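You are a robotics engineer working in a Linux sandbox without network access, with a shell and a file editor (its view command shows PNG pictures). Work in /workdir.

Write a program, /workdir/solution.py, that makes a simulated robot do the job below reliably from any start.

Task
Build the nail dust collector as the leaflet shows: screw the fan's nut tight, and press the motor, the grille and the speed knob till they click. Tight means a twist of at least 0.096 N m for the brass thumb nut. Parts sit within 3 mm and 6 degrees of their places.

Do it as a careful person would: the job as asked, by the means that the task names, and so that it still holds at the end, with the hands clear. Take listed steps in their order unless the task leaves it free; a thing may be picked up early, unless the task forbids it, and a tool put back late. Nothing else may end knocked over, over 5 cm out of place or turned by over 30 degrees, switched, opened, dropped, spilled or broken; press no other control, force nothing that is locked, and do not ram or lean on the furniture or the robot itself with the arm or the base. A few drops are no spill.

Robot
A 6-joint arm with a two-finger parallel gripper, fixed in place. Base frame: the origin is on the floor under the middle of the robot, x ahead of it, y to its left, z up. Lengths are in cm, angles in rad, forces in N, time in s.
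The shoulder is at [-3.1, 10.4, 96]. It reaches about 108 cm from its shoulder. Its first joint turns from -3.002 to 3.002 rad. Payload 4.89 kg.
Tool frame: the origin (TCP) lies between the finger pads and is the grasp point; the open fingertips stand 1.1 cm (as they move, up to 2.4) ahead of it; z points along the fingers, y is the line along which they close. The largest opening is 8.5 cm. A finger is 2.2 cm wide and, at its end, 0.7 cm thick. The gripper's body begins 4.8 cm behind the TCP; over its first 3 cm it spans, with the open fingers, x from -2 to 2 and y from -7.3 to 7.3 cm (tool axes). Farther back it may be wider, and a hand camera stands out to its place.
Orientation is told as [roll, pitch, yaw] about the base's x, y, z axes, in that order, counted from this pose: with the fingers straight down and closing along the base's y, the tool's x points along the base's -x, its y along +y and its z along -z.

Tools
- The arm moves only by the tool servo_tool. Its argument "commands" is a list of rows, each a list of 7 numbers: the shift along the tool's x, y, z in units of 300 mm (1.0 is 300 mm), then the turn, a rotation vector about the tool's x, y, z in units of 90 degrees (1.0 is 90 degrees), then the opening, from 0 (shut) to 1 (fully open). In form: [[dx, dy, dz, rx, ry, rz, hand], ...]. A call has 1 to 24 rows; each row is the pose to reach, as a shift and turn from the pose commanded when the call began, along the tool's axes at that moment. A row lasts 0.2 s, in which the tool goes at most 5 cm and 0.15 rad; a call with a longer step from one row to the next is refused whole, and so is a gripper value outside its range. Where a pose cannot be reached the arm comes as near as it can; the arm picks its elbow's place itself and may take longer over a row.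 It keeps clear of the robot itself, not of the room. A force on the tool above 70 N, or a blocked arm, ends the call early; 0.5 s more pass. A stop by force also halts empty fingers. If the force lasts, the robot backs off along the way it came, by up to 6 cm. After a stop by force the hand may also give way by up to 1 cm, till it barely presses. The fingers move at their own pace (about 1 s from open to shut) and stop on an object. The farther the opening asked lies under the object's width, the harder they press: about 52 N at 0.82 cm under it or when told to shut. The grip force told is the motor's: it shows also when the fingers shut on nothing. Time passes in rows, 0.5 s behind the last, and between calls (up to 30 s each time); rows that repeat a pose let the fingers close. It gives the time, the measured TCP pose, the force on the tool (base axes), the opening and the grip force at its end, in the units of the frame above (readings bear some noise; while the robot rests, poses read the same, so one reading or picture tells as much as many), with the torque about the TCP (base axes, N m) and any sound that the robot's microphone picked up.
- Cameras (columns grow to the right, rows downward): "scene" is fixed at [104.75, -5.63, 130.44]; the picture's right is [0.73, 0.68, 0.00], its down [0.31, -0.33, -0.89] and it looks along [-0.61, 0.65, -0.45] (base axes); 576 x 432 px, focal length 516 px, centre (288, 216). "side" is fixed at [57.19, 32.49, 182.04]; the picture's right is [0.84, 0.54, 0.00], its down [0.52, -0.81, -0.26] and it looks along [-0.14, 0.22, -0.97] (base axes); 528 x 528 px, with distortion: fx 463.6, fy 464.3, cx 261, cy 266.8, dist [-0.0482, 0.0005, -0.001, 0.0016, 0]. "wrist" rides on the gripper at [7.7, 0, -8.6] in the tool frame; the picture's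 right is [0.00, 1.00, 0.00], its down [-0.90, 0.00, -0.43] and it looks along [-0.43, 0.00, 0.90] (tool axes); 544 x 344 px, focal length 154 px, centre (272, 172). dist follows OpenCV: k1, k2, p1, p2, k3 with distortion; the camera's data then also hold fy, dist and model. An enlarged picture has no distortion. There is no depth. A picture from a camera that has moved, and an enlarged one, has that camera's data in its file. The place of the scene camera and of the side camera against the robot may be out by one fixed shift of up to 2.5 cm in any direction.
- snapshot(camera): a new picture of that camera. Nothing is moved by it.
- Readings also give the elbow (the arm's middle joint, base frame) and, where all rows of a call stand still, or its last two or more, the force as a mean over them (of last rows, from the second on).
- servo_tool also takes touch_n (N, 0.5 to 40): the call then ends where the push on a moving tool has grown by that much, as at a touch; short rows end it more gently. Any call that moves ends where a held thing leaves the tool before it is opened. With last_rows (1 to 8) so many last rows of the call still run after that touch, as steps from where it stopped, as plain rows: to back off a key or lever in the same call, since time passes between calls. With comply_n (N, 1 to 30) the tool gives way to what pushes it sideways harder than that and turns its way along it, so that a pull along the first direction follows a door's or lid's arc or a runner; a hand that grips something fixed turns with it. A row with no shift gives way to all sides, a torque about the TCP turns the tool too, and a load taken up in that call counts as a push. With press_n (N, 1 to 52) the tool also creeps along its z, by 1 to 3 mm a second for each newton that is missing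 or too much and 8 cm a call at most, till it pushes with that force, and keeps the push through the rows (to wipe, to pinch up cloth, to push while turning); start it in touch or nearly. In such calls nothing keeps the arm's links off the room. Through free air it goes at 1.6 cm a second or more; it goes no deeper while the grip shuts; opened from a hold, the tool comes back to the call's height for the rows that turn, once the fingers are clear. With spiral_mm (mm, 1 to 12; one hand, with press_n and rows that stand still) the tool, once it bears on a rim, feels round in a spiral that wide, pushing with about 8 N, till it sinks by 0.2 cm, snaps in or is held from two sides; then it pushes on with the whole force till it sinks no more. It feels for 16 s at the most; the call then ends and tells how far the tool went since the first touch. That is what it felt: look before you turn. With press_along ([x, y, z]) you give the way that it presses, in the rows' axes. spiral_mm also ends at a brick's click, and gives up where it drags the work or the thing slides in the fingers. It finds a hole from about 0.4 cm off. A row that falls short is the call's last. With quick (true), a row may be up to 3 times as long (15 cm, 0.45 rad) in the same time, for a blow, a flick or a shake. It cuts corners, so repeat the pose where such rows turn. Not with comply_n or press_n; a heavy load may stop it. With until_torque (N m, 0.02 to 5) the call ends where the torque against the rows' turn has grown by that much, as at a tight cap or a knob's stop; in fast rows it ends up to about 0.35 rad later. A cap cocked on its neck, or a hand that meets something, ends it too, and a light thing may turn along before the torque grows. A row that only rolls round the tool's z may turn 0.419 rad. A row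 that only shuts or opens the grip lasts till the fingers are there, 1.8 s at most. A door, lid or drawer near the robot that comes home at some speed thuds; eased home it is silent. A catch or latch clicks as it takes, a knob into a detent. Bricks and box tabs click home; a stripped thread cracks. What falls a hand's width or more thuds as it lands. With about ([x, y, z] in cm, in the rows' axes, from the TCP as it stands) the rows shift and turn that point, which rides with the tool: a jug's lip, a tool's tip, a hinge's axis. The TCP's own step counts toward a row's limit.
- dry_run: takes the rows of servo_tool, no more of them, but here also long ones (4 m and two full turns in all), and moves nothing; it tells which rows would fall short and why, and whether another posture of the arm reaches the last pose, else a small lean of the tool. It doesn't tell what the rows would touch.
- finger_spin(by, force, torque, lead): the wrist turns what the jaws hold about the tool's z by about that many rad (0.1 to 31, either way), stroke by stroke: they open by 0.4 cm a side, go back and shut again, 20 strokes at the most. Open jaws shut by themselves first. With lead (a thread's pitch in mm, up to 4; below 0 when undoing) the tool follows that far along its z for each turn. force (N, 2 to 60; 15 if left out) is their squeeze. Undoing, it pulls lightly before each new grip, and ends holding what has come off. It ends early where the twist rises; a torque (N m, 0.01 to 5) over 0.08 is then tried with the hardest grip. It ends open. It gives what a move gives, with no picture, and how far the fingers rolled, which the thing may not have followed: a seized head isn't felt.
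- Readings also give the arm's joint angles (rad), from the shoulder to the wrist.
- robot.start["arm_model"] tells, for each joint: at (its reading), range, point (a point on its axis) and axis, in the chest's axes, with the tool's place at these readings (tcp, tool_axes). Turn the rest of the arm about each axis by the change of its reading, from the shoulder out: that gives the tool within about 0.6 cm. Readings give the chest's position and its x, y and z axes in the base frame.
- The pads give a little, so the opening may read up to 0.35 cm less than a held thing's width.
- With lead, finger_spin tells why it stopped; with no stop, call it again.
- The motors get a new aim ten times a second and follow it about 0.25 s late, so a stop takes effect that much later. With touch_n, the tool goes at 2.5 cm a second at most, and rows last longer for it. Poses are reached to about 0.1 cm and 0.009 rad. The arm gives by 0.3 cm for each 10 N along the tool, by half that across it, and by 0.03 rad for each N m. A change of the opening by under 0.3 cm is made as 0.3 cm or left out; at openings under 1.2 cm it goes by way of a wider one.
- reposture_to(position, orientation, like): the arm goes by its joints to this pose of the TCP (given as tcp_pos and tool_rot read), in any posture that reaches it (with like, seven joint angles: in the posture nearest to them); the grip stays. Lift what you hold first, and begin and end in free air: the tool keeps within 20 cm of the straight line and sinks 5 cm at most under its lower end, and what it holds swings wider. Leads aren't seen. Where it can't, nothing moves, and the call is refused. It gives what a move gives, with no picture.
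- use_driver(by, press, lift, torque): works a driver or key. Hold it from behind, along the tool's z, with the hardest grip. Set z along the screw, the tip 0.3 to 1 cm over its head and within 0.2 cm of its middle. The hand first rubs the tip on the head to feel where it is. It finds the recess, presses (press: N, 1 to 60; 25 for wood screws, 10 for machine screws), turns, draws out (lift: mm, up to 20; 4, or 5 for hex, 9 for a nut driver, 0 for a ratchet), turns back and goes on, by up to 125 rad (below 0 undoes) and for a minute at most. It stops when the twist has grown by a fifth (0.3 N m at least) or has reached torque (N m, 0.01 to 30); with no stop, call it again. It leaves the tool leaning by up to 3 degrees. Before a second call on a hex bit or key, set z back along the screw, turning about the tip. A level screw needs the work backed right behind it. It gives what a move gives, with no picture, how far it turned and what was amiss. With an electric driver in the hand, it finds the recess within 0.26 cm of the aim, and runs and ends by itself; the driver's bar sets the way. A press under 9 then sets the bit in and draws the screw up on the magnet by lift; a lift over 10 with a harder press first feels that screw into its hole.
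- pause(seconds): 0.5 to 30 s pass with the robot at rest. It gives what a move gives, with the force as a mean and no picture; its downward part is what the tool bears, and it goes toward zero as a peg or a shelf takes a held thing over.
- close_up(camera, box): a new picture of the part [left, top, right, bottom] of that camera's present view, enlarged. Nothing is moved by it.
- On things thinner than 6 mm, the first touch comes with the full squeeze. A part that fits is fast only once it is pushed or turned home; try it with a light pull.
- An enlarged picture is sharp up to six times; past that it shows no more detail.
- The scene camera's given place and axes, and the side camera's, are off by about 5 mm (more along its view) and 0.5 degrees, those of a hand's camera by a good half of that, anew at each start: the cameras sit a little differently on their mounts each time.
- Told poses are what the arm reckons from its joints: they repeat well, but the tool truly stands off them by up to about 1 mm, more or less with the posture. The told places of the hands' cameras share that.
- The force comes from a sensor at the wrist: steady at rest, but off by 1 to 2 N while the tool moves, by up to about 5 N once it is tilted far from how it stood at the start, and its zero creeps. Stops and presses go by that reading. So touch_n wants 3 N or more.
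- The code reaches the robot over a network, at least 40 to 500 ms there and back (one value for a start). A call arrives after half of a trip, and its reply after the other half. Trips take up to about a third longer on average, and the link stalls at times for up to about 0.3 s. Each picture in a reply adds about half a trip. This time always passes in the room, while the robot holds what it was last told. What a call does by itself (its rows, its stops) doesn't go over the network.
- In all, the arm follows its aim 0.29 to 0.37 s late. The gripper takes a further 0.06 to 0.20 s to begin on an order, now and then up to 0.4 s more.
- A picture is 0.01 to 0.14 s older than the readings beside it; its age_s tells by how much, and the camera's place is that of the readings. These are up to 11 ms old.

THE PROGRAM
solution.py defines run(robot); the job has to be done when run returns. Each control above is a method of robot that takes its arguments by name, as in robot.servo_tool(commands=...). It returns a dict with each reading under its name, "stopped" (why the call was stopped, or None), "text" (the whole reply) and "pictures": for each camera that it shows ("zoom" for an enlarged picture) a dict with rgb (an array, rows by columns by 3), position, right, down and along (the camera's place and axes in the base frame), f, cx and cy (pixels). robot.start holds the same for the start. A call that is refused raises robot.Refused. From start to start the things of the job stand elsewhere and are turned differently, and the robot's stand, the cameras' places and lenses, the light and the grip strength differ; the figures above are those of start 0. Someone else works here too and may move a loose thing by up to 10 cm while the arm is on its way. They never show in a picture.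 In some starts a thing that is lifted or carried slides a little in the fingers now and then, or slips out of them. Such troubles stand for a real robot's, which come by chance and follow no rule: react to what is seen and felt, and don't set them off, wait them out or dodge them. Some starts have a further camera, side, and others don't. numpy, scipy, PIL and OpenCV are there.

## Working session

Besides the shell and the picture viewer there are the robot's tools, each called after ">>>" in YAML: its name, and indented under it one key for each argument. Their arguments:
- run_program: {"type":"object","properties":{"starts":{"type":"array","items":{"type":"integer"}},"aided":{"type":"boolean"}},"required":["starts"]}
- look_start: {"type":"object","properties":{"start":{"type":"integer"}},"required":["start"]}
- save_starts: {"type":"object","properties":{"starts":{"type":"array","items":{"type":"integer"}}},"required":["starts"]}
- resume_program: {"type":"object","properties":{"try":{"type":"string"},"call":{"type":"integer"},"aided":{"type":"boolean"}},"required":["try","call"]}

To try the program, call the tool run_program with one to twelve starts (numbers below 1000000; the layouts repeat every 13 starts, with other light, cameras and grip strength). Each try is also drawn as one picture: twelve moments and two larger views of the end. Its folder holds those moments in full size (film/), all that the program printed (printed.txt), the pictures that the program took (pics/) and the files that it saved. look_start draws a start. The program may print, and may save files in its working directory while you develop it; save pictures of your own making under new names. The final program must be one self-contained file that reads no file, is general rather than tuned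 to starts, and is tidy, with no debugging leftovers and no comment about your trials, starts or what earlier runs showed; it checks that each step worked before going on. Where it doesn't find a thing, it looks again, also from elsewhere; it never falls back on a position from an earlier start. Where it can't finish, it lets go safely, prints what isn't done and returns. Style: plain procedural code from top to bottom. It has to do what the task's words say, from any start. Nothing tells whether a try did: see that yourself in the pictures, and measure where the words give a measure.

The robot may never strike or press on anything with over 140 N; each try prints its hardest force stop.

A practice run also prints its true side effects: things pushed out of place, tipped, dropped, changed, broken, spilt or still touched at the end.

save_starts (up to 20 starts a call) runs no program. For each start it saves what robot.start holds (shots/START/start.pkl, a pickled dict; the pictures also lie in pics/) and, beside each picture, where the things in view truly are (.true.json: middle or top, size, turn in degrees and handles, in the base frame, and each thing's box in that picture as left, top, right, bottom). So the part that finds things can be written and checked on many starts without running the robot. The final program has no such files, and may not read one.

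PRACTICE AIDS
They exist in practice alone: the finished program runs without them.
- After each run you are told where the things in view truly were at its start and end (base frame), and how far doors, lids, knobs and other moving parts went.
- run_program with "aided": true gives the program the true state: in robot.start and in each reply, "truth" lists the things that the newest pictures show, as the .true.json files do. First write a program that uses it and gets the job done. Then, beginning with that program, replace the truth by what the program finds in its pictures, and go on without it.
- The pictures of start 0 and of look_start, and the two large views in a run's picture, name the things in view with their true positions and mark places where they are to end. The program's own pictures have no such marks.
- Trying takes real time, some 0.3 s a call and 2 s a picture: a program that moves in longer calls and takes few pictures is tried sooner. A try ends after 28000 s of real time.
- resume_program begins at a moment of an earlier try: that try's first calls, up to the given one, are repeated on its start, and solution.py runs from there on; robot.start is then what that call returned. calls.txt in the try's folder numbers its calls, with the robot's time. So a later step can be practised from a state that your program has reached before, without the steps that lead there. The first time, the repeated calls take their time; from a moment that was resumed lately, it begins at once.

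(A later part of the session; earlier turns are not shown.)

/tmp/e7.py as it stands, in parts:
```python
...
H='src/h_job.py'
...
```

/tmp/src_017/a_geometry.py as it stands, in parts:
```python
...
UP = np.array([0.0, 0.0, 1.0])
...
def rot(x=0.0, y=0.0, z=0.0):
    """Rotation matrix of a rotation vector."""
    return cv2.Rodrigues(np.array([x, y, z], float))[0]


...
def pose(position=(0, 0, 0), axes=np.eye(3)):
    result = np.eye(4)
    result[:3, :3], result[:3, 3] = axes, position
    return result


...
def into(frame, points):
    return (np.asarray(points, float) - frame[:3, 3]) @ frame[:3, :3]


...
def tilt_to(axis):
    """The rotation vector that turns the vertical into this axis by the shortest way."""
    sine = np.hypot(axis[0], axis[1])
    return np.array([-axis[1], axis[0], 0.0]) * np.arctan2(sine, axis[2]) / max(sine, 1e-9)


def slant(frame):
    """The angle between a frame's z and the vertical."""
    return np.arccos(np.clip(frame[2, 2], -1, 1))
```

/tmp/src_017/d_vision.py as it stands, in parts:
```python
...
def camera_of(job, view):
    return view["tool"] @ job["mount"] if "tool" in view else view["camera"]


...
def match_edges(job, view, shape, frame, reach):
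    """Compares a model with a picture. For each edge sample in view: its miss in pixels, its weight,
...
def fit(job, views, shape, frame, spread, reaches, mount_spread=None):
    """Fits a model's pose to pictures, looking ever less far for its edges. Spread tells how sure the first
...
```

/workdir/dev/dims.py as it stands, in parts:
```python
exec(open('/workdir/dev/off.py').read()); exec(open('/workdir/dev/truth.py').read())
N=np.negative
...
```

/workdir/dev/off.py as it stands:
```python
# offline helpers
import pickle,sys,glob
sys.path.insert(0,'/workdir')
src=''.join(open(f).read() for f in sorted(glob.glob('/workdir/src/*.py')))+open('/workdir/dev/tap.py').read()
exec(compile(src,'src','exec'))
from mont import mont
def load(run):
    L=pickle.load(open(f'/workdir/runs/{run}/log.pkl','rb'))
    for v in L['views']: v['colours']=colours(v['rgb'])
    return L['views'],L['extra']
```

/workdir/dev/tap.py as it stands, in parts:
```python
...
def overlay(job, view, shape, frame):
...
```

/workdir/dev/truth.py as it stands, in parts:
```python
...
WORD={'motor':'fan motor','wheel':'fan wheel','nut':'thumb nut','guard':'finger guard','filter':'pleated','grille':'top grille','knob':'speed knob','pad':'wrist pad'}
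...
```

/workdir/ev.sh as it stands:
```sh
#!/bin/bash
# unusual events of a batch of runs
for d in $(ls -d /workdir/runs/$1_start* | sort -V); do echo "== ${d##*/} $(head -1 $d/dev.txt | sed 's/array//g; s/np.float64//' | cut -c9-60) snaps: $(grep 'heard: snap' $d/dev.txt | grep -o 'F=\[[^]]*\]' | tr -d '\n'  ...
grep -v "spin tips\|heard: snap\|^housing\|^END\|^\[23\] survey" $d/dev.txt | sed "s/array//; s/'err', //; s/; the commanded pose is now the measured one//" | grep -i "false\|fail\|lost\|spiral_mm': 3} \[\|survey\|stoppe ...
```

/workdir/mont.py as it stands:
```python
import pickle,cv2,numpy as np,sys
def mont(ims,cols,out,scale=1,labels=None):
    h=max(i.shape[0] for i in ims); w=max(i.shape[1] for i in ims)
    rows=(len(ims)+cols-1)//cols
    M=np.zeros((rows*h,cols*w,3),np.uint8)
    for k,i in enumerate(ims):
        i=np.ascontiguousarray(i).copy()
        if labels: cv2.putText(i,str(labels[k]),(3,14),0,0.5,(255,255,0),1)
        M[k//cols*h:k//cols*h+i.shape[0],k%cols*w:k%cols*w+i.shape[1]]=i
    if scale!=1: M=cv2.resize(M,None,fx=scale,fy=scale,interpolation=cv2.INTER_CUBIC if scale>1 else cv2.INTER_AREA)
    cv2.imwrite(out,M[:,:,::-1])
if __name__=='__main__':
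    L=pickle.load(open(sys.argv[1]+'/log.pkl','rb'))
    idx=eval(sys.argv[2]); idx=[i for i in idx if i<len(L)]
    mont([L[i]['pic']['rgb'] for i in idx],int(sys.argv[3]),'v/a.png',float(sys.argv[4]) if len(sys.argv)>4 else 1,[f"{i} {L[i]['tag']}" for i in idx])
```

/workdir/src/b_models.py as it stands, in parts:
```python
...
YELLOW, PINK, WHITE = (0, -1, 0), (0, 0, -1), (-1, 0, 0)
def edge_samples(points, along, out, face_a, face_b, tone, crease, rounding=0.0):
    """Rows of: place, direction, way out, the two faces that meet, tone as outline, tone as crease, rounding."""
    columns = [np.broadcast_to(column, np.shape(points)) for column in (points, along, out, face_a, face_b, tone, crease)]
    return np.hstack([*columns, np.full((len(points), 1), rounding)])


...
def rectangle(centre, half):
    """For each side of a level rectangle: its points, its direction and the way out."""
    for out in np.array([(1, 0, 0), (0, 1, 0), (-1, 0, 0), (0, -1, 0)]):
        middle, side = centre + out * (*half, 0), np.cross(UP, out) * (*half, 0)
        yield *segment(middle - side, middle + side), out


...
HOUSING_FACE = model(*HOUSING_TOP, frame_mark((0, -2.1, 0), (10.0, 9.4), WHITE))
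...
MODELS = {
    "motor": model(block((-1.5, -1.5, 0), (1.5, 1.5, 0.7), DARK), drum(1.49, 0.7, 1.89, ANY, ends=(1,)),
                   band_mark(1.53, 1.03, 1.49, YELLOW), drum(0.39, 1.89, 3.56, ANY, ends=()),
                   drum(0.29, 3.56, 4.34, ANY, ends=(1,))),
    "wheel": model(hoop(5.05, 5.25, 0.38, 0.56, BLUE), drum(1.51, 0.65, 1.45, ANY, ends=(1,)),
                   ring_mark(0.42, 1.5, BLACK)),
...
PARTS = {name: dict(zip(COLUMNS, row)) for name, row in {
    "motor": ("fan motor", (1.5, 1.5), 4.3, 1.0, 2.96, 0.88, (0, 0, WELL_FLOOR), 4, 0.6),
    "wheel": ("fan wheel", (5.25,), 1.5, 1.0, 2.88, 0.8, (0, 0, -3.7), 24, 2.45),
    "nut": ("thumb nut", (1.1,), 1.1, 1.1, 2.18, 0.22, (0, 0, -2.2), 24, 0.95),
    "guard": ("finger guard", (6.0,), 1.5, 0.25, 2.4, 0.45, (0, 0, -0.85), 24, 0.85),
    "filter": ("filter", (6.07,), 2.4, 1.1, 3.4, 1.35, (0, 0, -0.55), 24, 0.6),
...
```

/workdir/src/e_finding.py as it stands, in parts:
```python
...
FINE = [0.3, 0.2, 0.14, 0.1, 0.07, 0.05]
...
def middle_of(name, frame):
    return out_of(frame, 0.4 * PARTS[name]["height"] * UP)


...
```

```bash
cd /workdir; sed -n 1,200p runs/020_start41/dev.txt | tr -s ' ' | cut -c1-170 | head -60; ./ev.sh 020 150 14
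```

```text
housing (array([47.071, 60.606, 80.937]), np.float64(-0.0073), array([-0.189, 0.293, 0.331]))
[23] survey3 motor #0 [-17.72 -9.67 -4.66] 1.59
[27] motor look True q0.80 at [-17.74 -9.68 -4.67] slant 1.59 ('err', array([ 0.06, -0.1 , -0.08]), 91)
 plan lean 1 roll 0.1 w 2.96 REST
 [32] pick ok preq 0.74 w 2.92
 [36] hand q0.72 [-0.13 -0. 0.1 ] [ 0. -0.003 0.004]
 [38] touch [ 0.1 -16.97 -4.76] F [-0.3 -1.1 1.3]
[44] motor look True q0.70 at [ 0.1 -16.91 -4.72] slant 1.59 ('err', array([ 0.05, -0.05, -0.12]), 91)
 plan lean 30 roll -1.2 w 2.96 REST
 [49] pick ok preq 0.79 w 2.92
 [53] hand q0.80 [-0.02 -0.02 -0.01] [0.002 0.005 0.003]
 [55] touch [ 1.68 -19.57 -6.13] F [-1.7 0.2 3.1]
[61] motor look True q0.81 at [ 1.65 -19.59 -6.14] slant 0.00 ('err', array([-0.02, -0.09, 0.05]), 0)
 plan lean 0 roll -0.2 w 2.96 final
 [66] pick ok preq 0.81 w 2.92
 [68] servo15 {'touch_n': 12} e=[-0. -0.02 4.28] a=0.005 F=[-0.3 -0.6 0.6] w=0.0 stopped in row 7: the held thing left the tool; the commanded pose is now the measured on
 [68] touch LOST [-0.01 -0.02 0.12] F [-0.3 -0.6 0.6]
[75] survey3 motor #0 [ 29.87 -20.95 -4.34] 1.43
[79] motor look False q0.33 at [ 30.92 -21.02 -6.44] slant 0.99 ('err', array([ 29.14, -21.96, -2.03]), 0)
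[79] survey3 motor #1 [4.28 7.48 5.63] 2.27
[83] motor look False q0.21 at [ 4.06 7.46 -2.09] slant 0.51 ('err', array([5.04, 6.74, 3.03]), 0)
[83] survey3 motor #2 [7.18 8.89 4.06] 2.19
[87] motor look False q0.14 at [ 7.49 8.72 -3.02] slant 0.38 ('err', array([7.81, 7.78, 2.21]), 0)
[87] survey3 motor #3 [-1.63 8.36 -0.2 ] 0.99
[92] motor look False q0.24 at [-1.17 7.03 -0.38] slant 0.22 ('err', array([-1.45, 7.16, 4.95]), 0)
[102] survey5 motor #0 [-14.11 18.46 -4.46] 1.88
[106] motor look True q0.54 at [-14.41 18.78 -5.63] slant 2.89 ('err', array([-14.19, 18.26, -4.47]), 0)
 plan None REST
[113] survey3 motor #0 [ 32.05 -21.36 -4.72] 1.65
[117] motor look False q0.35 at [ 29.71 -21.61 -5.99] slant 0.59 ('err', array([ 28.42, -21.84, -0.97]), 0)
[117] survey3 motor #1 [ 13.17 -17.66 -4.7 ] 1.69
[121] motor look False q0.16 at [ 11.12 -19.57 -4.66] slant 0.43 ('err', array([ 10.62, -18.95, 0.53]), 0)
[121] survey3 motor #2 [-10.8 16.47 -3.36] 2.27
[125] motor look False q0.26 at [-10.17 14.38 -2.47] slant 2.28 ('err', array([-11.56, 14.79, -0.64]), 0)
[125] survey3 motor #3 [-5.73 7.11 5.44] 2.04
[129] motor look False q0.23 at [-4.78 4.86 1.63] slant 0.44 ('err', array([-4.96, 3.93, 6.81]), 0)
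[129] survey3 motor #4 [1.28 7.65 0.56] 1.23
[134] motor look False q0.28 at [-1.74 6.65 -1.98] slant 0.58 ('err', array([-0.58, 7.12, 3.07]), 0)
[144] survey5 motor #0 [-14.73 19.04 -5.61] 1.78
[148] motor look False q0.42 at [-13.38 18.89 -5.03] slant 2.92 ('err', array([-13.09, 18.42, -3.89]), 0)
[148] survey5 motor #1 [ 11.91 -20.21 -3.05] 1.79
[152] motor look False q0.19 at [ 10.99 -19.51 -6.4 ] slant 0.19 ('err', array([ 10.92, -20.08, -1.05]), 0)
[152] survey5 motor #2 [-1.14 18.14 -5.56] 1.73
[156] motor look False q0.28 at [ 0.55 19.52 -6.79] slant 0.77 ('err', array([-0.7 , 19.16, -2.01]), 0)
[156] survey5 motor #3 [-14.46 18.94 -6.77] 0.48
[160] motor look False q0.33 at [-14.34 17.19 -7.36] slant 1.40 ('err', array([-14.15, 19.32, -3.75]), 0)
[160] survey5 motor #4 [-5.65 17.07 -7.06] 0.78
[164] motor look False q0.25 at [-5.4 18.67 -5.95] slant 0.52 ('err', array([-5.3 , 17.55, -0.85]), 0)
[164] survey5 motor #5 [-9.97 15.7 -4.27] 1.16
[168] motor look False q0.27 at [-10.51 21.68 -5.08] slant 1.65 ('err', array([-9.79, 19.58, -2.02]), 0)
Not done: fan motor, fan wheel, thumb nut, finger guard, filter, grille, speed knob, wrist pad.
END [47.0, 58.4, 78.4]0.0 motor[ 0. 0.02 -3.3 ]0 wheel[-31.5 -14.48 -5.4 ]9 nut[ 11.2 -15.38 -5.7 ]0 guard[21.2 2.72 -5.5 ]0 filter[-30.7 3.72 -5. ]0 grille[ 27.6 -18.18 
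== 020_start29 (([42.065, 65.688, 80.967]), (-0.0051), ([-0.075, -0 snaps: F=[-1.5 -0.7 31.6]F=[-1.7 1. 30. ]F=[-0.6 1.9 16.3]
== 020_start30 (([41.969, 75.687, 80.927]), (-0.0031), ([ 0.046, -0 snaps: F=[-1.4 -0.2 31.7]F=[-1.5 0.2 45.9]F=[-2.9 1.7 31.7]
  [29] pick FAILED preq 0.09 w 4.12
  [274] press 7 {'spiral_mm': 3} [ 0.12 -9.07 -0.51] F [ 1.6 -0.2  6.8]
  [296] press 7 {'spiral_mm': 3} [ 0.13 -9.09 -0.39] F [0.5 0.5 5.6]
  [303] press 7 {'spiral_mm': 3} [ 0.27 -9.01 -0.68] F [2.1 3.6 5.6]
  [325] press 7 {'spiral_mm': 3} [ 0.32 -9.3  -0.02] F [ 1.3 -0.1  6.4]
  [332] press 7 {'spiral_mm': 3} [ 0.37 -8.99 -0.75] F [ 1.4 -0.   6.1]
  [354] press 7 {'spiral_mm': 3} [ 0.4  -9.   -0.27] F [0.3 0.3 6.2]
  [361] press 7 {'spiral_mm': 3} [ 0.37 -8.96 -0.56] F [ 1.6 -0.1  6.2]
  [383] press 7 {'spiral_mm': 3} [ 0.52 -8.88 -0.42] F [1.8 0.6 6.2]
  [390] press 7 {'spiral_mm': 3} [ 0.04 -8.86 -0.3 ] F [0.3 0.1 6. ]
  [397] press 7 {'spiral_mm': 3} [ 0.12 -8.85 -0.26] F [ 0.1 -0.1  6.2]
  [424] press 7 {'spiral_mm': 3} [ 0.17 -9.3  -0.48] F [0.  0.1 6.5]
== 020_start32 (([46.987, 65.578, 80.957]), (-0.0023), ([0.348, 0.1 snaps: F=[-0.1 1.1 31.8]F=[-2.8 3.3 47.3]F=[-2.5 1.2 32.2]
== 020_start33 (([47.074, 75.728, 81.097]), (-0.0083), ([ 0.172, -0 snaps: F=[-0.8 1.9 31. ]F=[ 0. 2. 30.4]F=[-1.6 4.1 44.4]F=[-1.3 7.7 14.4]
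    [64] servo4  e=[ 0.02 -0.01 -0.01] a=0.000 F=[-1.8  1.  -0.3] w=0.0 stopped in row 4: the held thing left the tool
  [64] touch LOST [-25.02  -6.64  -2.72] F [-1.8  1.  -0.3]
[71] survey3 motor #0 [-24.77  -6.27  -4.63] 1.67
    [97] servo14  e=[-0.02 -0.11 -0.  ] a=0.004 F=[ 0.5  0.3 -0.7] w=0.0 heard: thud | stopped in row 14: the held thing left the tool
  [97] touch LOST [-0.01 -0.12  3.3 ] F [ 0.5  0.3 -0.7]
[104] survey3 motor #0 [2.31 3.09 2.61] 1.78
[108] motor look False q0.37 at [ 0.25  3.19 -5.03] slant 0.40 (([-0.06,  0.14,  1.15]), 90)
[108] survey3 motor #1 [14.43 -7.35 -5.51] 1.71
[112] motor look False q0.27 at [15.32 -7.46 -6.16] slant 0.35 (([ 15.42, -11.13,   0.05]), 90)
[112] survey3 motor #2 [29.03  3.87 -3.7 ] 1.81
[116] motor look False q0.27 at [28.23  3.69 -5.61] slant 1.90 (([28.03,  2.5 , -2.1 ]), 90)
[116] survey3 motor #3 [-2.88  9.44  3.8 ] 2.33
[121] motor look False q0.27 at [-0.36  5.74  1.37] slant 1.50 (([-1.82,  3.69,  5.72]), 90)
[121] survey3 motor #4 [8.07 9.29 3.93] 2.38
== 020_start34 (([47.029, 75.679, 80.957]), (-0.0061), ([ 0.083, -0 snaps: F=[ 0. 2.5 29.1]F=[ 0.4 2.1 29.4]F=[-0.4 4.4 30.9]
== 020_start35 (([51.99 , 65.698, 80.947]), (-0.0046), ([ 0.023,  0 snaps: F=[-0.6 0.8 31.4]F=[-0.9 3.3 29.3]F=[-2.3 1.9 31.4]
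  [108] pick FAILED preq 0.00 w 3.4
[112] nut look False q0.29 at [ 14.7  -22.81  -5.31] slant 1.75 (([ 9.5 , -5.72,  0.24]), 0)
[118] survey3 nut #0 [  5.25 -17.76  -5.97] 0.03
== 020_start36 (([57.122, 65.657, 81.037]), (0.001), ([ 0.013,  0.1 snaps: F=[-0. 0.7 16.5]F=[-0.7 2.5 29.1]F=[-1.2 -0.3 16. ]
  [244] press 7 {'spiral_mm': 3} [ 0.1  -9.26 -0.78] F [-0.5  0.4  6. ]
== 020_start37 (([51.993, 70.672, 80.867]), (-0.0054), ([ 0.154, -0 snaps: F=[-0.6 -0.2 29.2]F=[-0.5 3.4 26.7]F=[-0.4 4.8 27.2]
== 020_start38 (([47.015, 60.697, 80.987]), (0.0027), ([ 0.188,  0. snaps: F=[-0.6 0.6 15.4]F=[-2.5 0.2 47.3]F=[-1.2 0.8 31.5]
== 020_start39 (([47.137, 70.634, 80.967]), (0.0015), ([-0.209,  0. snaps: F=[-0.9 -1.3 31.5]F=[-1. 1.2 28.7]F=[-0.2 1.1 30.6]
  [176] pick FAILED preq 0.00 w 3.36
[181] knob look False q0.40 at [12.13 -4.27 -0.62] slant 1.77 (([-2.45,  9.79,  4.46]), 0)
[187] survey3 knob #0 [ 13.66 -14.13  -6.18] 0.05
== 020_start40 (([41.992, 80.696, 80.957]), (-0.0003), ([-0.129,  0 snaps: F=[-0.8 0.4 31. ]F=[ 0.3 1.7 29.2]F=[ 0.1 3. 31.3]
  [193] pick FAILED preq 0.00 w 3.31
== 020_start41 (([47.071, 60.606, 80.937]), (-0.0073), ([-0.189,  0 snaps: 
    [68] servo15 {'touch_n': 12} e=[-0.   -0.02  4.28] a=0.005 F=[-0.3 -0.6  0.6] w=0.0 stopped in row 7: the held thing left the tool
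  [68] touch LOST [-0.01 -0.02  0.12] F [-0.3 -0.6  0.6]
[75] survey3 motor #0 [ 29.87 -20.95  -4.34] 1.43
[79] motor look False q0.33 at [ 30.92 -21.02  -6.44] slant 0.99 (([ 29.14, -21.96,  -2.03]), 0)
[79] survey3 motor #1 [4.28 7.48 5.63] 2.27
[83] motor look False q0.21 at [ 4.06  7.46 -2.09] slant 0.51 (([5.04, 6.74, 3.03]), 0)
[83] survey3 motor #2 [7.18 8.89 4.06] 2.19
[87] motor look False q0.14 at [ 7.49  8.72 -3.02] slant 0.38 (([7.81, 7.78, 2.21]), 0)
[87] survey3 motor #3 [-1.63  8.36 -0.2 ] 0.99
[92] motor look False q0.24 at [-1.17  7.03 -0.38] slant 0.22 (([-1.45,  7.16,  4.95]), 0)
[102] survey5 motor #0 [-14.11  18.46  -4.46] 1.88
  plan None REST
[113] survey3 motor #0 [ 32.05 -21.36  -4.72] 1.65
[117] motor look False q0.35 at [ 29.71 -21.61  -5.99] slant 0.59 (([ 28.42, -21.84,  -0.97]), 0)
```

```bash
cd /workdir && sed -n '/pad look/,$p' runs/020_start30/dev.txt | tr -s ' ' | sed "s/array//; s/'err', //" | cut -c1-150 | head -48; echo; sed -n '/\[121\] survey3 motor #4/,/wheel look/p' runs/020_start33/dev.txt | tr -s ' ' | sed "s/array//; s/'err', //"| cut -c1-150 | grep -v "look False" | head -60
```

```text
[241] pad look True q0.87 at [ -6.44 -18.35 -6.24] slant 0.00 (([-0.02, 0.06, -0.06]), 0)
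 plan lean 0 roll 0.9 w 3.4 final
 [246] pick ok preq 0.91 w 3.4
 [249] hand q0.64 [-0.03 0.02 -0. ] [ 0.004 0.005 -0.007]
 [251] touch [ 0.06 -9.3 -0.66] F [ 0.5 -0.2 0.6]
 [252] press 7 [ 0.06 -9.29 -0.66] F [1.7 0.7 5.3]
[258] pad look True q0.97 at [-0.01 -9.17 -0.73] slant 0.10 (([-0.06, -0. , -0.06]), 0)
 check_housing [-0.23 -0.08 -0. ] 0.003
 plan lean 6 roll 0.9 w 3.4 final
 [267] pick ok preq 0.89 w 3.44
 [270] hand q0.53 [0.1 0.01 0.12] [-0.002 0.033 0.005]
 [272] touch [ 0.03 -9.2 0.17] F [ 1. -0.1 0.3]
 [273] press 7 [ 0.1 -9.24 -0.12] F [2.8 1.3 4.3]
 [274] servo5 {'press_n': 7, 'spiral_mm': 3} e=[ 0.03 0.13 -0.38] a=0.011 F=[ 1.6 -0.2 6.8] w=3.44 the tool went since the first touch: [0.04, 0.12, -
 [274] press 7 {'spiral_mm': 3} [ 0.12 -9.07 -0.51] F [ 1.6 -0.2 6.8]
[280] pad look True q0.95 at [ 0.15 -9.06 -0.75] slant 0.09 (([-0.12, 0.05, -0.08]), 0)
 check_housing [-0.01 -0.15 0. ] 0.001
 plan lean 5 roll 0.8 w 3.4 final
 [289] pick ok preq 0.95 w 3.44
 [292] hand q0.99 [-0.1 -0.01 0.24] [ 0.013 -0.039 0.003]
 [294] touch [ 0.05 -9.33 -0.06] F [-0.2 0.2 -0.1]
 [295] press 7 [ 0.02 -9.37 -0.08] F [-0.3 0.2 5.9]
 [296] servo5 {'press_n': 7, 'spiral_mm': 3} e=[ 0.26 0.22 -0.55] a=0.051 F=[0.5 0.5 5.6] w=3.4 the tool went since the first touch: [0.25, 0.24, -0.5
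 [296] press 7 {'spiral_mm': 3} [ 0.13 -9.09 -0.39] F [0.5 0.5 5.6]
 [299] hand q0.99 [ 0.02 -0.02 0.03] [ 0.008 0.001 -0.001]
 [301] touch [ 0.03 -9.27 -0.13] F [-0.2 0.7 -0.4]
 [302] press 7 [ 0.04 -9.24 -0.21] F [1.1 2.2 5.1]
 [303] servo5 {'press_n': 7, 'spiral_mm': 3} e=[ 0.25 0.21 -0.51] a=0.011 F=[2.1 3.6 5.6] w=3.4 the tool went since the first touch: [0.24, 0.21, -0.5
 [303] press 7 {'spiral_mm': 3} [ 0.27 -9.01 -0.68] F [2.1 3.6 5.6]
[309] pad look True q0.93 at [ 0.3 -8.91 -0.76] slant 0.10 (([ 0.05, 0.04, -0.09]), 0)
 check_housing [ 0.02 -0.08 -0. ] 0.001
 plan lean 6 roll 0.9 w 3.4 final
 [318] pick ok preq 0.85 w 3.44
 [321] hand q0.66 [-0.08 -0.01 0.06] [ 0.022 -0.009 -0.006]
 [323] touch [ 0. -9.32 -0.01] F [0.3 0. 0.1]
 [324] press 7 [-0.03 -9.33 -0.01] F [ 0.6 -0.8 5.7]
 [325] servo5 {'press_n': 7, 'spiral_mm': 3} e=[ 0.26 -0.11 -0.15] a=0.054 F=[ 1.3 -0.1 6.4] w=3.44 the tool went since the first touch: [0.27, -0.09,
 [325] press 7 {'spiral_mm': 3} [ 0.32 -9.3 -0.02] F [ 1.3 -0.1 6.4]
 [328] hand q0.64 [-0.02 -0.04 0.06] [0.009 0.001 0.005]
 [330] touch [ 0.01 -9.35 -0.08] F [0.3 0. 0. ]
 [331] press 7 [-0.02 -9.34 -0.09] F [ 0.9 -0.1 5.7]
 [332] servo5 {'press_n': 7, 'spiral_mm': 3} e=[ 0.36 0.48 -0.69] a=0.036 F=[ 1.4 -0. 6.1] w=3.44 the tool went since the first touch: [0.37, 0.47, -0
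 [332] press 7 {'spiral_mm': 3} [ 0.37 -8.99 -0.75] F [ 1.4 -0. 6.1]
[338] pad look True q0.96 at [ 0.23 -8.87 -0.77] slant 0.08 (([-0.01, 0.02, -0.1 ]), 0)
 check_housing [-0.02 0.01 0. ] -0.0
 plan lean 4 roll 0.9 w 3.4 final
 [347] pick ok preq 0.86 w 3.44
 [350] hand q0.67 [-0.08 -0.01 0.01] [ 0.019 -0.002 -0.005]

[121] survey3 motor #4 [8.07 9.29 3.93] 2.38
[126] survey3 motor #5 [-0.8 4.02 2.85] 1.87
[140] survey5 motor #0 [-1.35 15.43 -4.42] 1.74
[144] survey5 motor #1 [18.59 16.82 -5.66] 1.54
[148] survey5 motor #2 [-1.29 3.79 -6.18] 0.26
[152] motor look True q0.77 at [-2.45 3.83 -4.09] slant 1.57 (([0. , 0.06, 0.11]), 90)
 plan lean 18 roll 1.4 w 0.8 REST
 [159] pick ok preq 0.70 w 0.71
 [160] servo18 e=[ 0.14 -0.01 0.18] a=0.008 F=[ 0. 0.6 -0.5] w=0.0 heard: thud | stopped in row 18: the held thing left the tool; the commanded pose i
 [160] touch LOST [-14.76 -8.26 4.3 ] F [ 0. 0.6 -0.5]
[167] survey3 motor #0 [-15.26 -9.88 -6.15] 0.02
[171] motor look True q0.82 at [-15.26 -9.87 -6.22] slant 0.00 (([0.03, 0.08, 0.12]), 0)
 plan lean 0 roll 0.7 w 2.96 final
 [176] pick ok preq 0.85 w 2.91
 [177] servo11 e=[-15.3 -9.75 -6.92] a=0.429 F=[-0.3 0.9 -0.9] w=0.81 stopped in row 1: the held thing left the tool; the commanded pose is now the me
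 [177] touch LOST [-15.22 -9.88 -3.62] F [-0.3 0.9 -0.9]
[184] survey3 motor #0 [-14.97 -10.18 -6.1 ] 0.02
[188] motor look True q0.82 at [-15.02 -10.14 -6.21] slant 0.00 (([0.07, 0.11, 0.14]), 0)
 plan lean 0 roll 0.8 w 2.96 final
 [193] pick ok preq 0.82 w 2.91
 [196] hand q0.84 [-0.02 -0. 0.01] [ 0.004 -0.006 -0.009]
 [198] touch [ 0.04 0.03 -5.23] F [ 1. 0.9 -1.7]
 [199] press 7 [ 0.01 0.01 -5.46] F [0.7 1.9 3.8]
 [200] press 20 [ 0.01 0.01 -5.48] F [ 0.2 1.2 16.5]
 [201] servo5 {'press_n': 36} e=[ 0.02 0.01 -0.11] a=0.006 F=[-0.8 1.9 31. ] w=2.91 heard: snap
 [201] press 36 [ 0.04 0.04 -5.59] F [-0.8 1.9 31. ]
[208] motor look True q0.68 at [ 0.01 -0.02 -5.57] slant 0.00 (([0.09, 0.01, 0.08]), 0)
 check_housing [ 0.04 -0.03 -0. ] -0.002
 plan lean 0 roll 0.2 w 2.96 final
 [217] pick ok preq 0.63 w 2.94
 [218] servo8 e=[-0.03 -0.05 -0. ] a=0.009 F=[ 0.2 0.2 -1. ] w=2.94 heard: pop
 [220] hand q0.48 [ 0.17 -0.12 -0.12] [ 0.039 -0.013 -0.066]
 [222] touch [ 0.01 0.01 -4.4 ] F [ 0.4 -0.7 0.4]
 [223] press 7 [ 0.01 0.01 -4.41] F [1.2 0.4 5.3]
 [224] servo5 {'press_n': 7, 'spiral_mm': 3} e=[-0.14 0.23 -0.31] a=0.010 F=[ 0.4 -0.1 5.8] w=2.91 the tool went since the first touch: [-0.15, 0.22, 
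 [224] press 7 {'spiral_mm': 3} [-0.15 0.23 -4.71] F [ 0.4 -0.1 5.8]
 [227] hand q0.74 [-0.15 0.08 0.16] [-0.022 0.024 -0.107]
 [229] touch [ 0.06 0.07 -4.85] F [0.1 0.1 0.4]
 [230] press 7 [ 0.05 0.05 -4.85] F [-0.3 1.8 4.8]
 [231] servo5 {'press_n': 7, 'spiral_mm': 3} e=[ 0.31 0.05 -0.04] a=0.023 F=[-0.2 0.3 6. ] w=2.91 the tool went since the first touch: [0.3, 0.04, -0.
 [231] press 7 {'spiral_mm': 3} [ 0.37 0.07 -4.89] F [-0.2 0.3 6. ]
 [234] hand q0.79 [0.02 0.03 0.01] [-0.008 0.014 -0.048]
 [236] touch [-0.03 0.02 -4.89] F [1. 0.5 0.6]
 [237] press 7 [-0.03 0.02 -4.89] F [-0.9 1.3 4.6]
 [238] servo5 {'press_n': 7, 'spiral_mm': 3} e=[0.28 0.07 0.02] a=0.018 F=[-0.3 0.6 5.9] w=2.91 the tool went since the first touch: [0.28, 0.07, 0.0]
 [238] press 7 {'spiral_mm': 3} [ 0.25 0.12 -4.87] F [-0.3 0.6 5.9]
 [239] servo16 e=[23.92 7.56 5.86] a=0.015 F=[ 0.5 0.4 -0.4] w=0.0 stopped in row 5: the held thing left the tool; the commanded pose is now the measu
 [239] touch LOST [-4.57 -1.74 2.96] F [ 0.5 0.4 -0.4]
 check_housing [ 0.67 0.64 -0. ] -0.014
[250] survey3 motor #0 [-11.83 12.92 -4.08] 1.61
[254] survey3 motor #1 [13.62 -7.82 -4.58] 1.57
[258] survey3 motor #2 [-6.42 6.87 2.34] 1.79
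[262] survey3 motor #3 [2. 6.36 0.31] 2.37
[266] survey3 motor #4 [-0.44 -0.33 -4.95] 0.33
[270] motor look True q0.75 at [-0.54 -0.26 -5. ] slant 0.34 (([0.04, 0.07, 0.13]), 20)
 check_housing [ 0.02 0.01 -0. ] -0.001
 plan lean 3 roll 0.2 w 2.96 REST
 [279] pick ok preq 0.71 w 3.01
 [282] hand q0.79 [-0.06 0. 0.06] [ 0.003 -0.046 -0.003]
 [284] touch [-17.14 -14.21 -6.21] F [-0.3 0.6 0.7]
```

```bash
cd /workdir && cat > /tmp/h1.py <<'EOF'
exec(open('/workdir/dev/off.py').read())
V,E=load('020_start30'); H=pose([41.969,75.687,80.927],rot(z=-.0031)); job={'mount':E['mount'],'housing':H}
W=[v for v in V if 255<v['n']<265]; print([v['n'] for v in W])
mont([overlay(job,v,HOUSING_FACE if i>1 else MODELS['pad'],H if i>1 else v['F']) for i,v in enumerate(W[:4])],2,'/workdir/v/a.png',1.4,[str(v['n']) for v in W[:4]])
EOF
python3 /tmp/h1.py
```

```text
[256, 258, 260, 262, 264]
```

View /workdir/v/a.png

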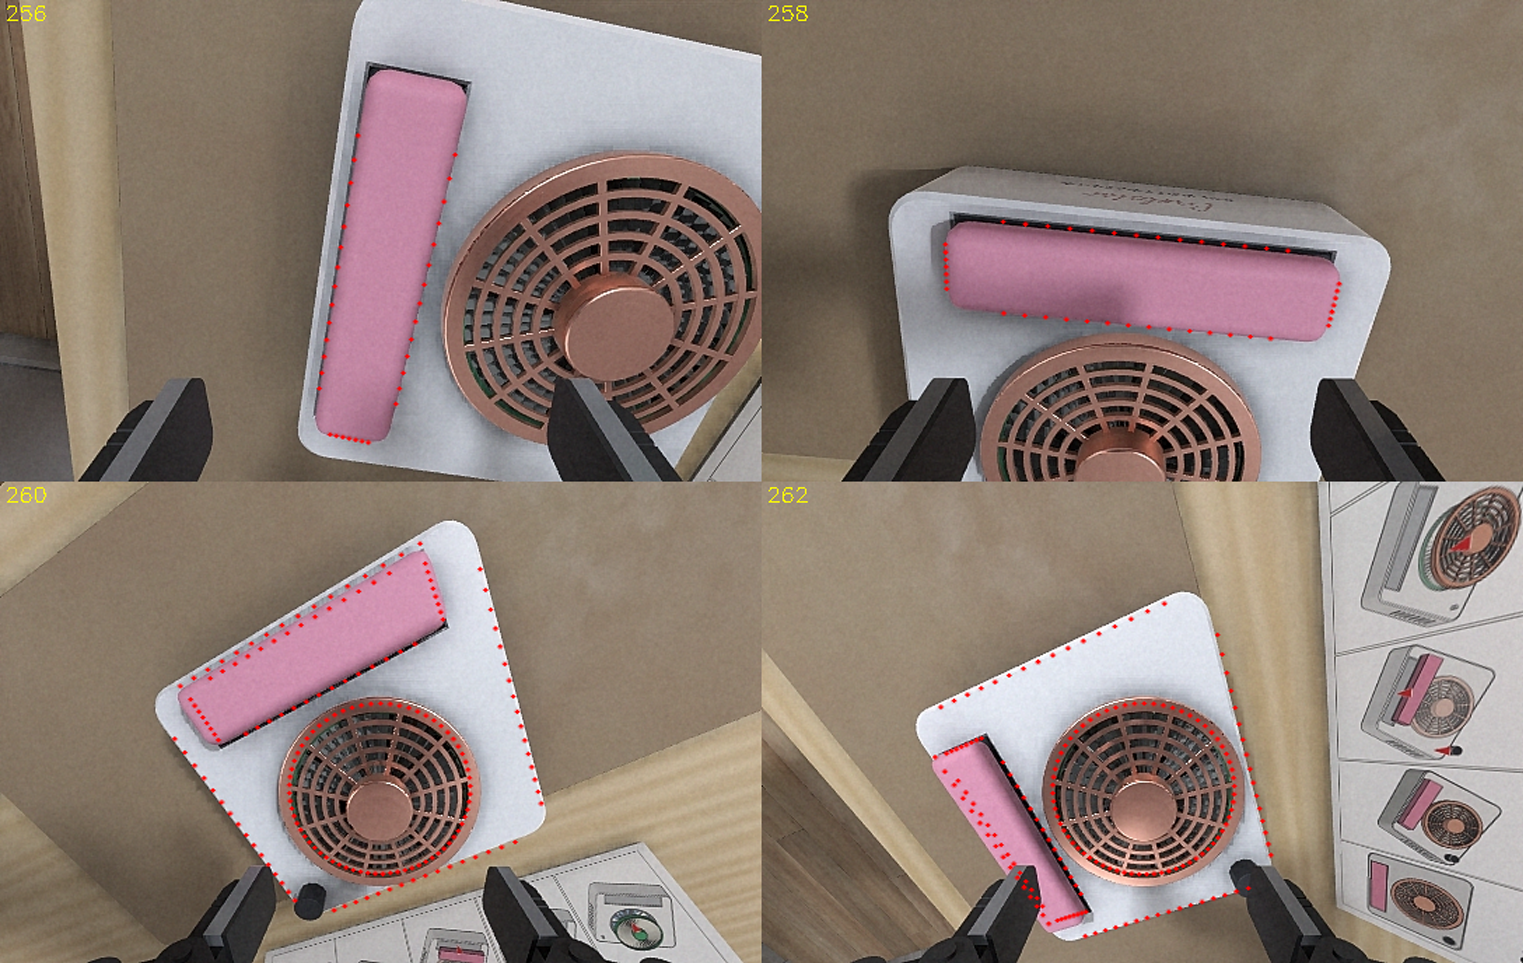

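```bash
cd /workdir && cat > /tmp/h2.py <<'EOF'
exec(open('/workdir/dev/off.py').read())
import re
rows=[]
for d in sorted(glob.glob('runs/020_start*')):
    run=d.split('/')[-1]; V,E=load(run); l=open(d+'/dev.txt').readline()
    m=[float(x) for x in re.findall(r'-?\d+\.\d*',l.replace('float64',''))]; H=pose(m[:3],rot(z=m[3])); job={'mount':E['mount']}
    for v in V[:10]:
        eye=into(H,camera_of(job,v)[:3,3])
        if abs(eye[2])>45: continue
        for k,(pts,al,out) in enumerate(rectangle(np.array([0,-2.1,0]),(10,9.4))):
            S={'edges':edge_samples(pts,al,out,UP,UP,WHITE,WHITE),'drums':[],'blocks':[]}
            miss,w,sl=match_edges(job,v,S,H,.5)
            if w.sum()<3: continue
            so=sl[:,:3]@(H[:3,:3]@out); ang=np.arctan2((eye-pts.mean(0))@out,eye[2])
            rows.append((k,ang,np.median((miss/so)[w>.1])))
R=np.array(rows)
for k in range(4):
    r=R[R[:,0]==k]; print('side',k,[ (round(a,1),round(float(np.median(r[abs(r[:,1]-a)<.1,2])),2),int((abs(r[:,1]-a)<.1).sum())) for a in np.arange(-1.0,.5,.2).tolist() if (abs(r[:,1]-a)<.1).sum()>1])
EOF
python3 /tmp/h2.py
```

```text
side 0 [(-0.8, 0.18, 11), (-0.6, 0.1, 14), (-0.4, 0.18, 34), (0.4, -0.02, 11)]
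side 1 [(-0.8, -0.19, 11), (-0.6, -0.23, 15), (-0.4, -0.19, 26), (-0.2, -0.1, 7)]
side 2 [(-0.8, 0.12, 10), (-0.6, 0.15, 9), (-0.4, 0.16, 15), (-0.2, 0.21, 11), (0.4, 0.27, 3)]
side 3 [(0.2, 0.2, 2)]
```

```bash
cd /workdir && cat > /tmp/l1.py <<'EOF'
exec(open('/workdir/dev/off.py').read()); exec(open('/workdir/dev/truth.py').read())
import re,collections
R=collections.defaultdict(list)
for d in sorted(glob.glob('runs/02*_start*')+glob.glob('runs/01[789]_start*')):
    run=d.split('/')[-1]; V,E=load(run); l=open(d+'/dev.txt').readline()
    m=[float(x) for x in re.findall(r'-?\d+\.\d*',l.replace('float64',''))]; H=pose(m[:3],rot(z=m[3])); job={'mount':E['mount'],'housing':H}
    for a,b in zip(V,V[1:]):
        if a.get('phase')=='look'==b.get('phase') and a['F'] is b['F'] and a['q']>.5 and slant(a['F'])<.25:
            name=a['name']; F=a['F']; t=next((t for t in b['truth'] if WORD[name] in t['name']),None)
            if t is None: continue
            F,q=fit(job,[a,b],MODELS[name],F,[.3]*3+[.1]*3,FINE)
            lv=pose(middle_of(name,F)-.4*PARTS[name]['height']*UP,rot(*-tilt_to(F[:3,2]))@F[:3,:3])
            L,ql=fit(job,[a,b],MODELS[name],lv,[.2]*3+[0,0,.05],FINE)
            R[name].append((t['tilt']%180,slant(F),q,ql))
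for n,r in R.items():
    r=np.array(r); z=r[r[:,0]<=1]; print(n,len(z),'level: slant max %.2f'%z[:,1].max(),'dq',np.round(np.percentile(z[:,3]-z[:,2],[0,5,50]),2),'| tilted',[(int(x[0]),round(x[1],2),round(x[3]-x[2],2)) for x in r[r[:,0]>1].tolist()][:14])
EOF
python3 /tmp/l1.py
```

```text
motor 51 level: slant max 0.01 dq [-0.02 -0.01 -0.  ] | tilted []
wheel 46 level: slant max 0.01 dq [-0.01 -0.01 -0.  ] | tilted [(5, 0.09, -0.25), (9, 0.15, -0.41), (9, 0.16, -0.43), (9, 0.15, -0.43), (9, 0.15, -0.43)]
nut 74 level: slant max 0.08 dq [-0.08 -0.05 -0.01] | tilted [(5, 0.08, -0.08), (5, 0.07, -0.05)]
guard 40 level: slant max 0.01 dq [-0.02 -0.01 -0.  ] | tilted [(9, 0.15, -0.2)]
filter 37 level: slant max 0.01 dq [-0.01 -0.01 -0.  ] | tilted [(5, 0.08, -0.3), (7, 0.12, -0.48), (7, 0.12, -0.46)]
grille 32 level: slant max 0.01 dq [-0.02 -0.02 -0.01] | tilted [(9, 0.14, -0.38), (6, 0.1, -0.36), (7, 0.12, -0.39), (6, 0.1, -0.37), (7, 0.11, -0.35), (6, 0.1, -0.36), (6, 0.11, -0.37), (6, 0.1, -0.34), (7, 0.11, -0.39), (6, 0.09, -0.34)]
knob 49 level: slant max 0.05 dq [-0.03 -0.01 -0.  ] | tilted []
pad 47 level: slant max 0.12 dq [-0.17 -0.05 -0.01] | tilted []
```

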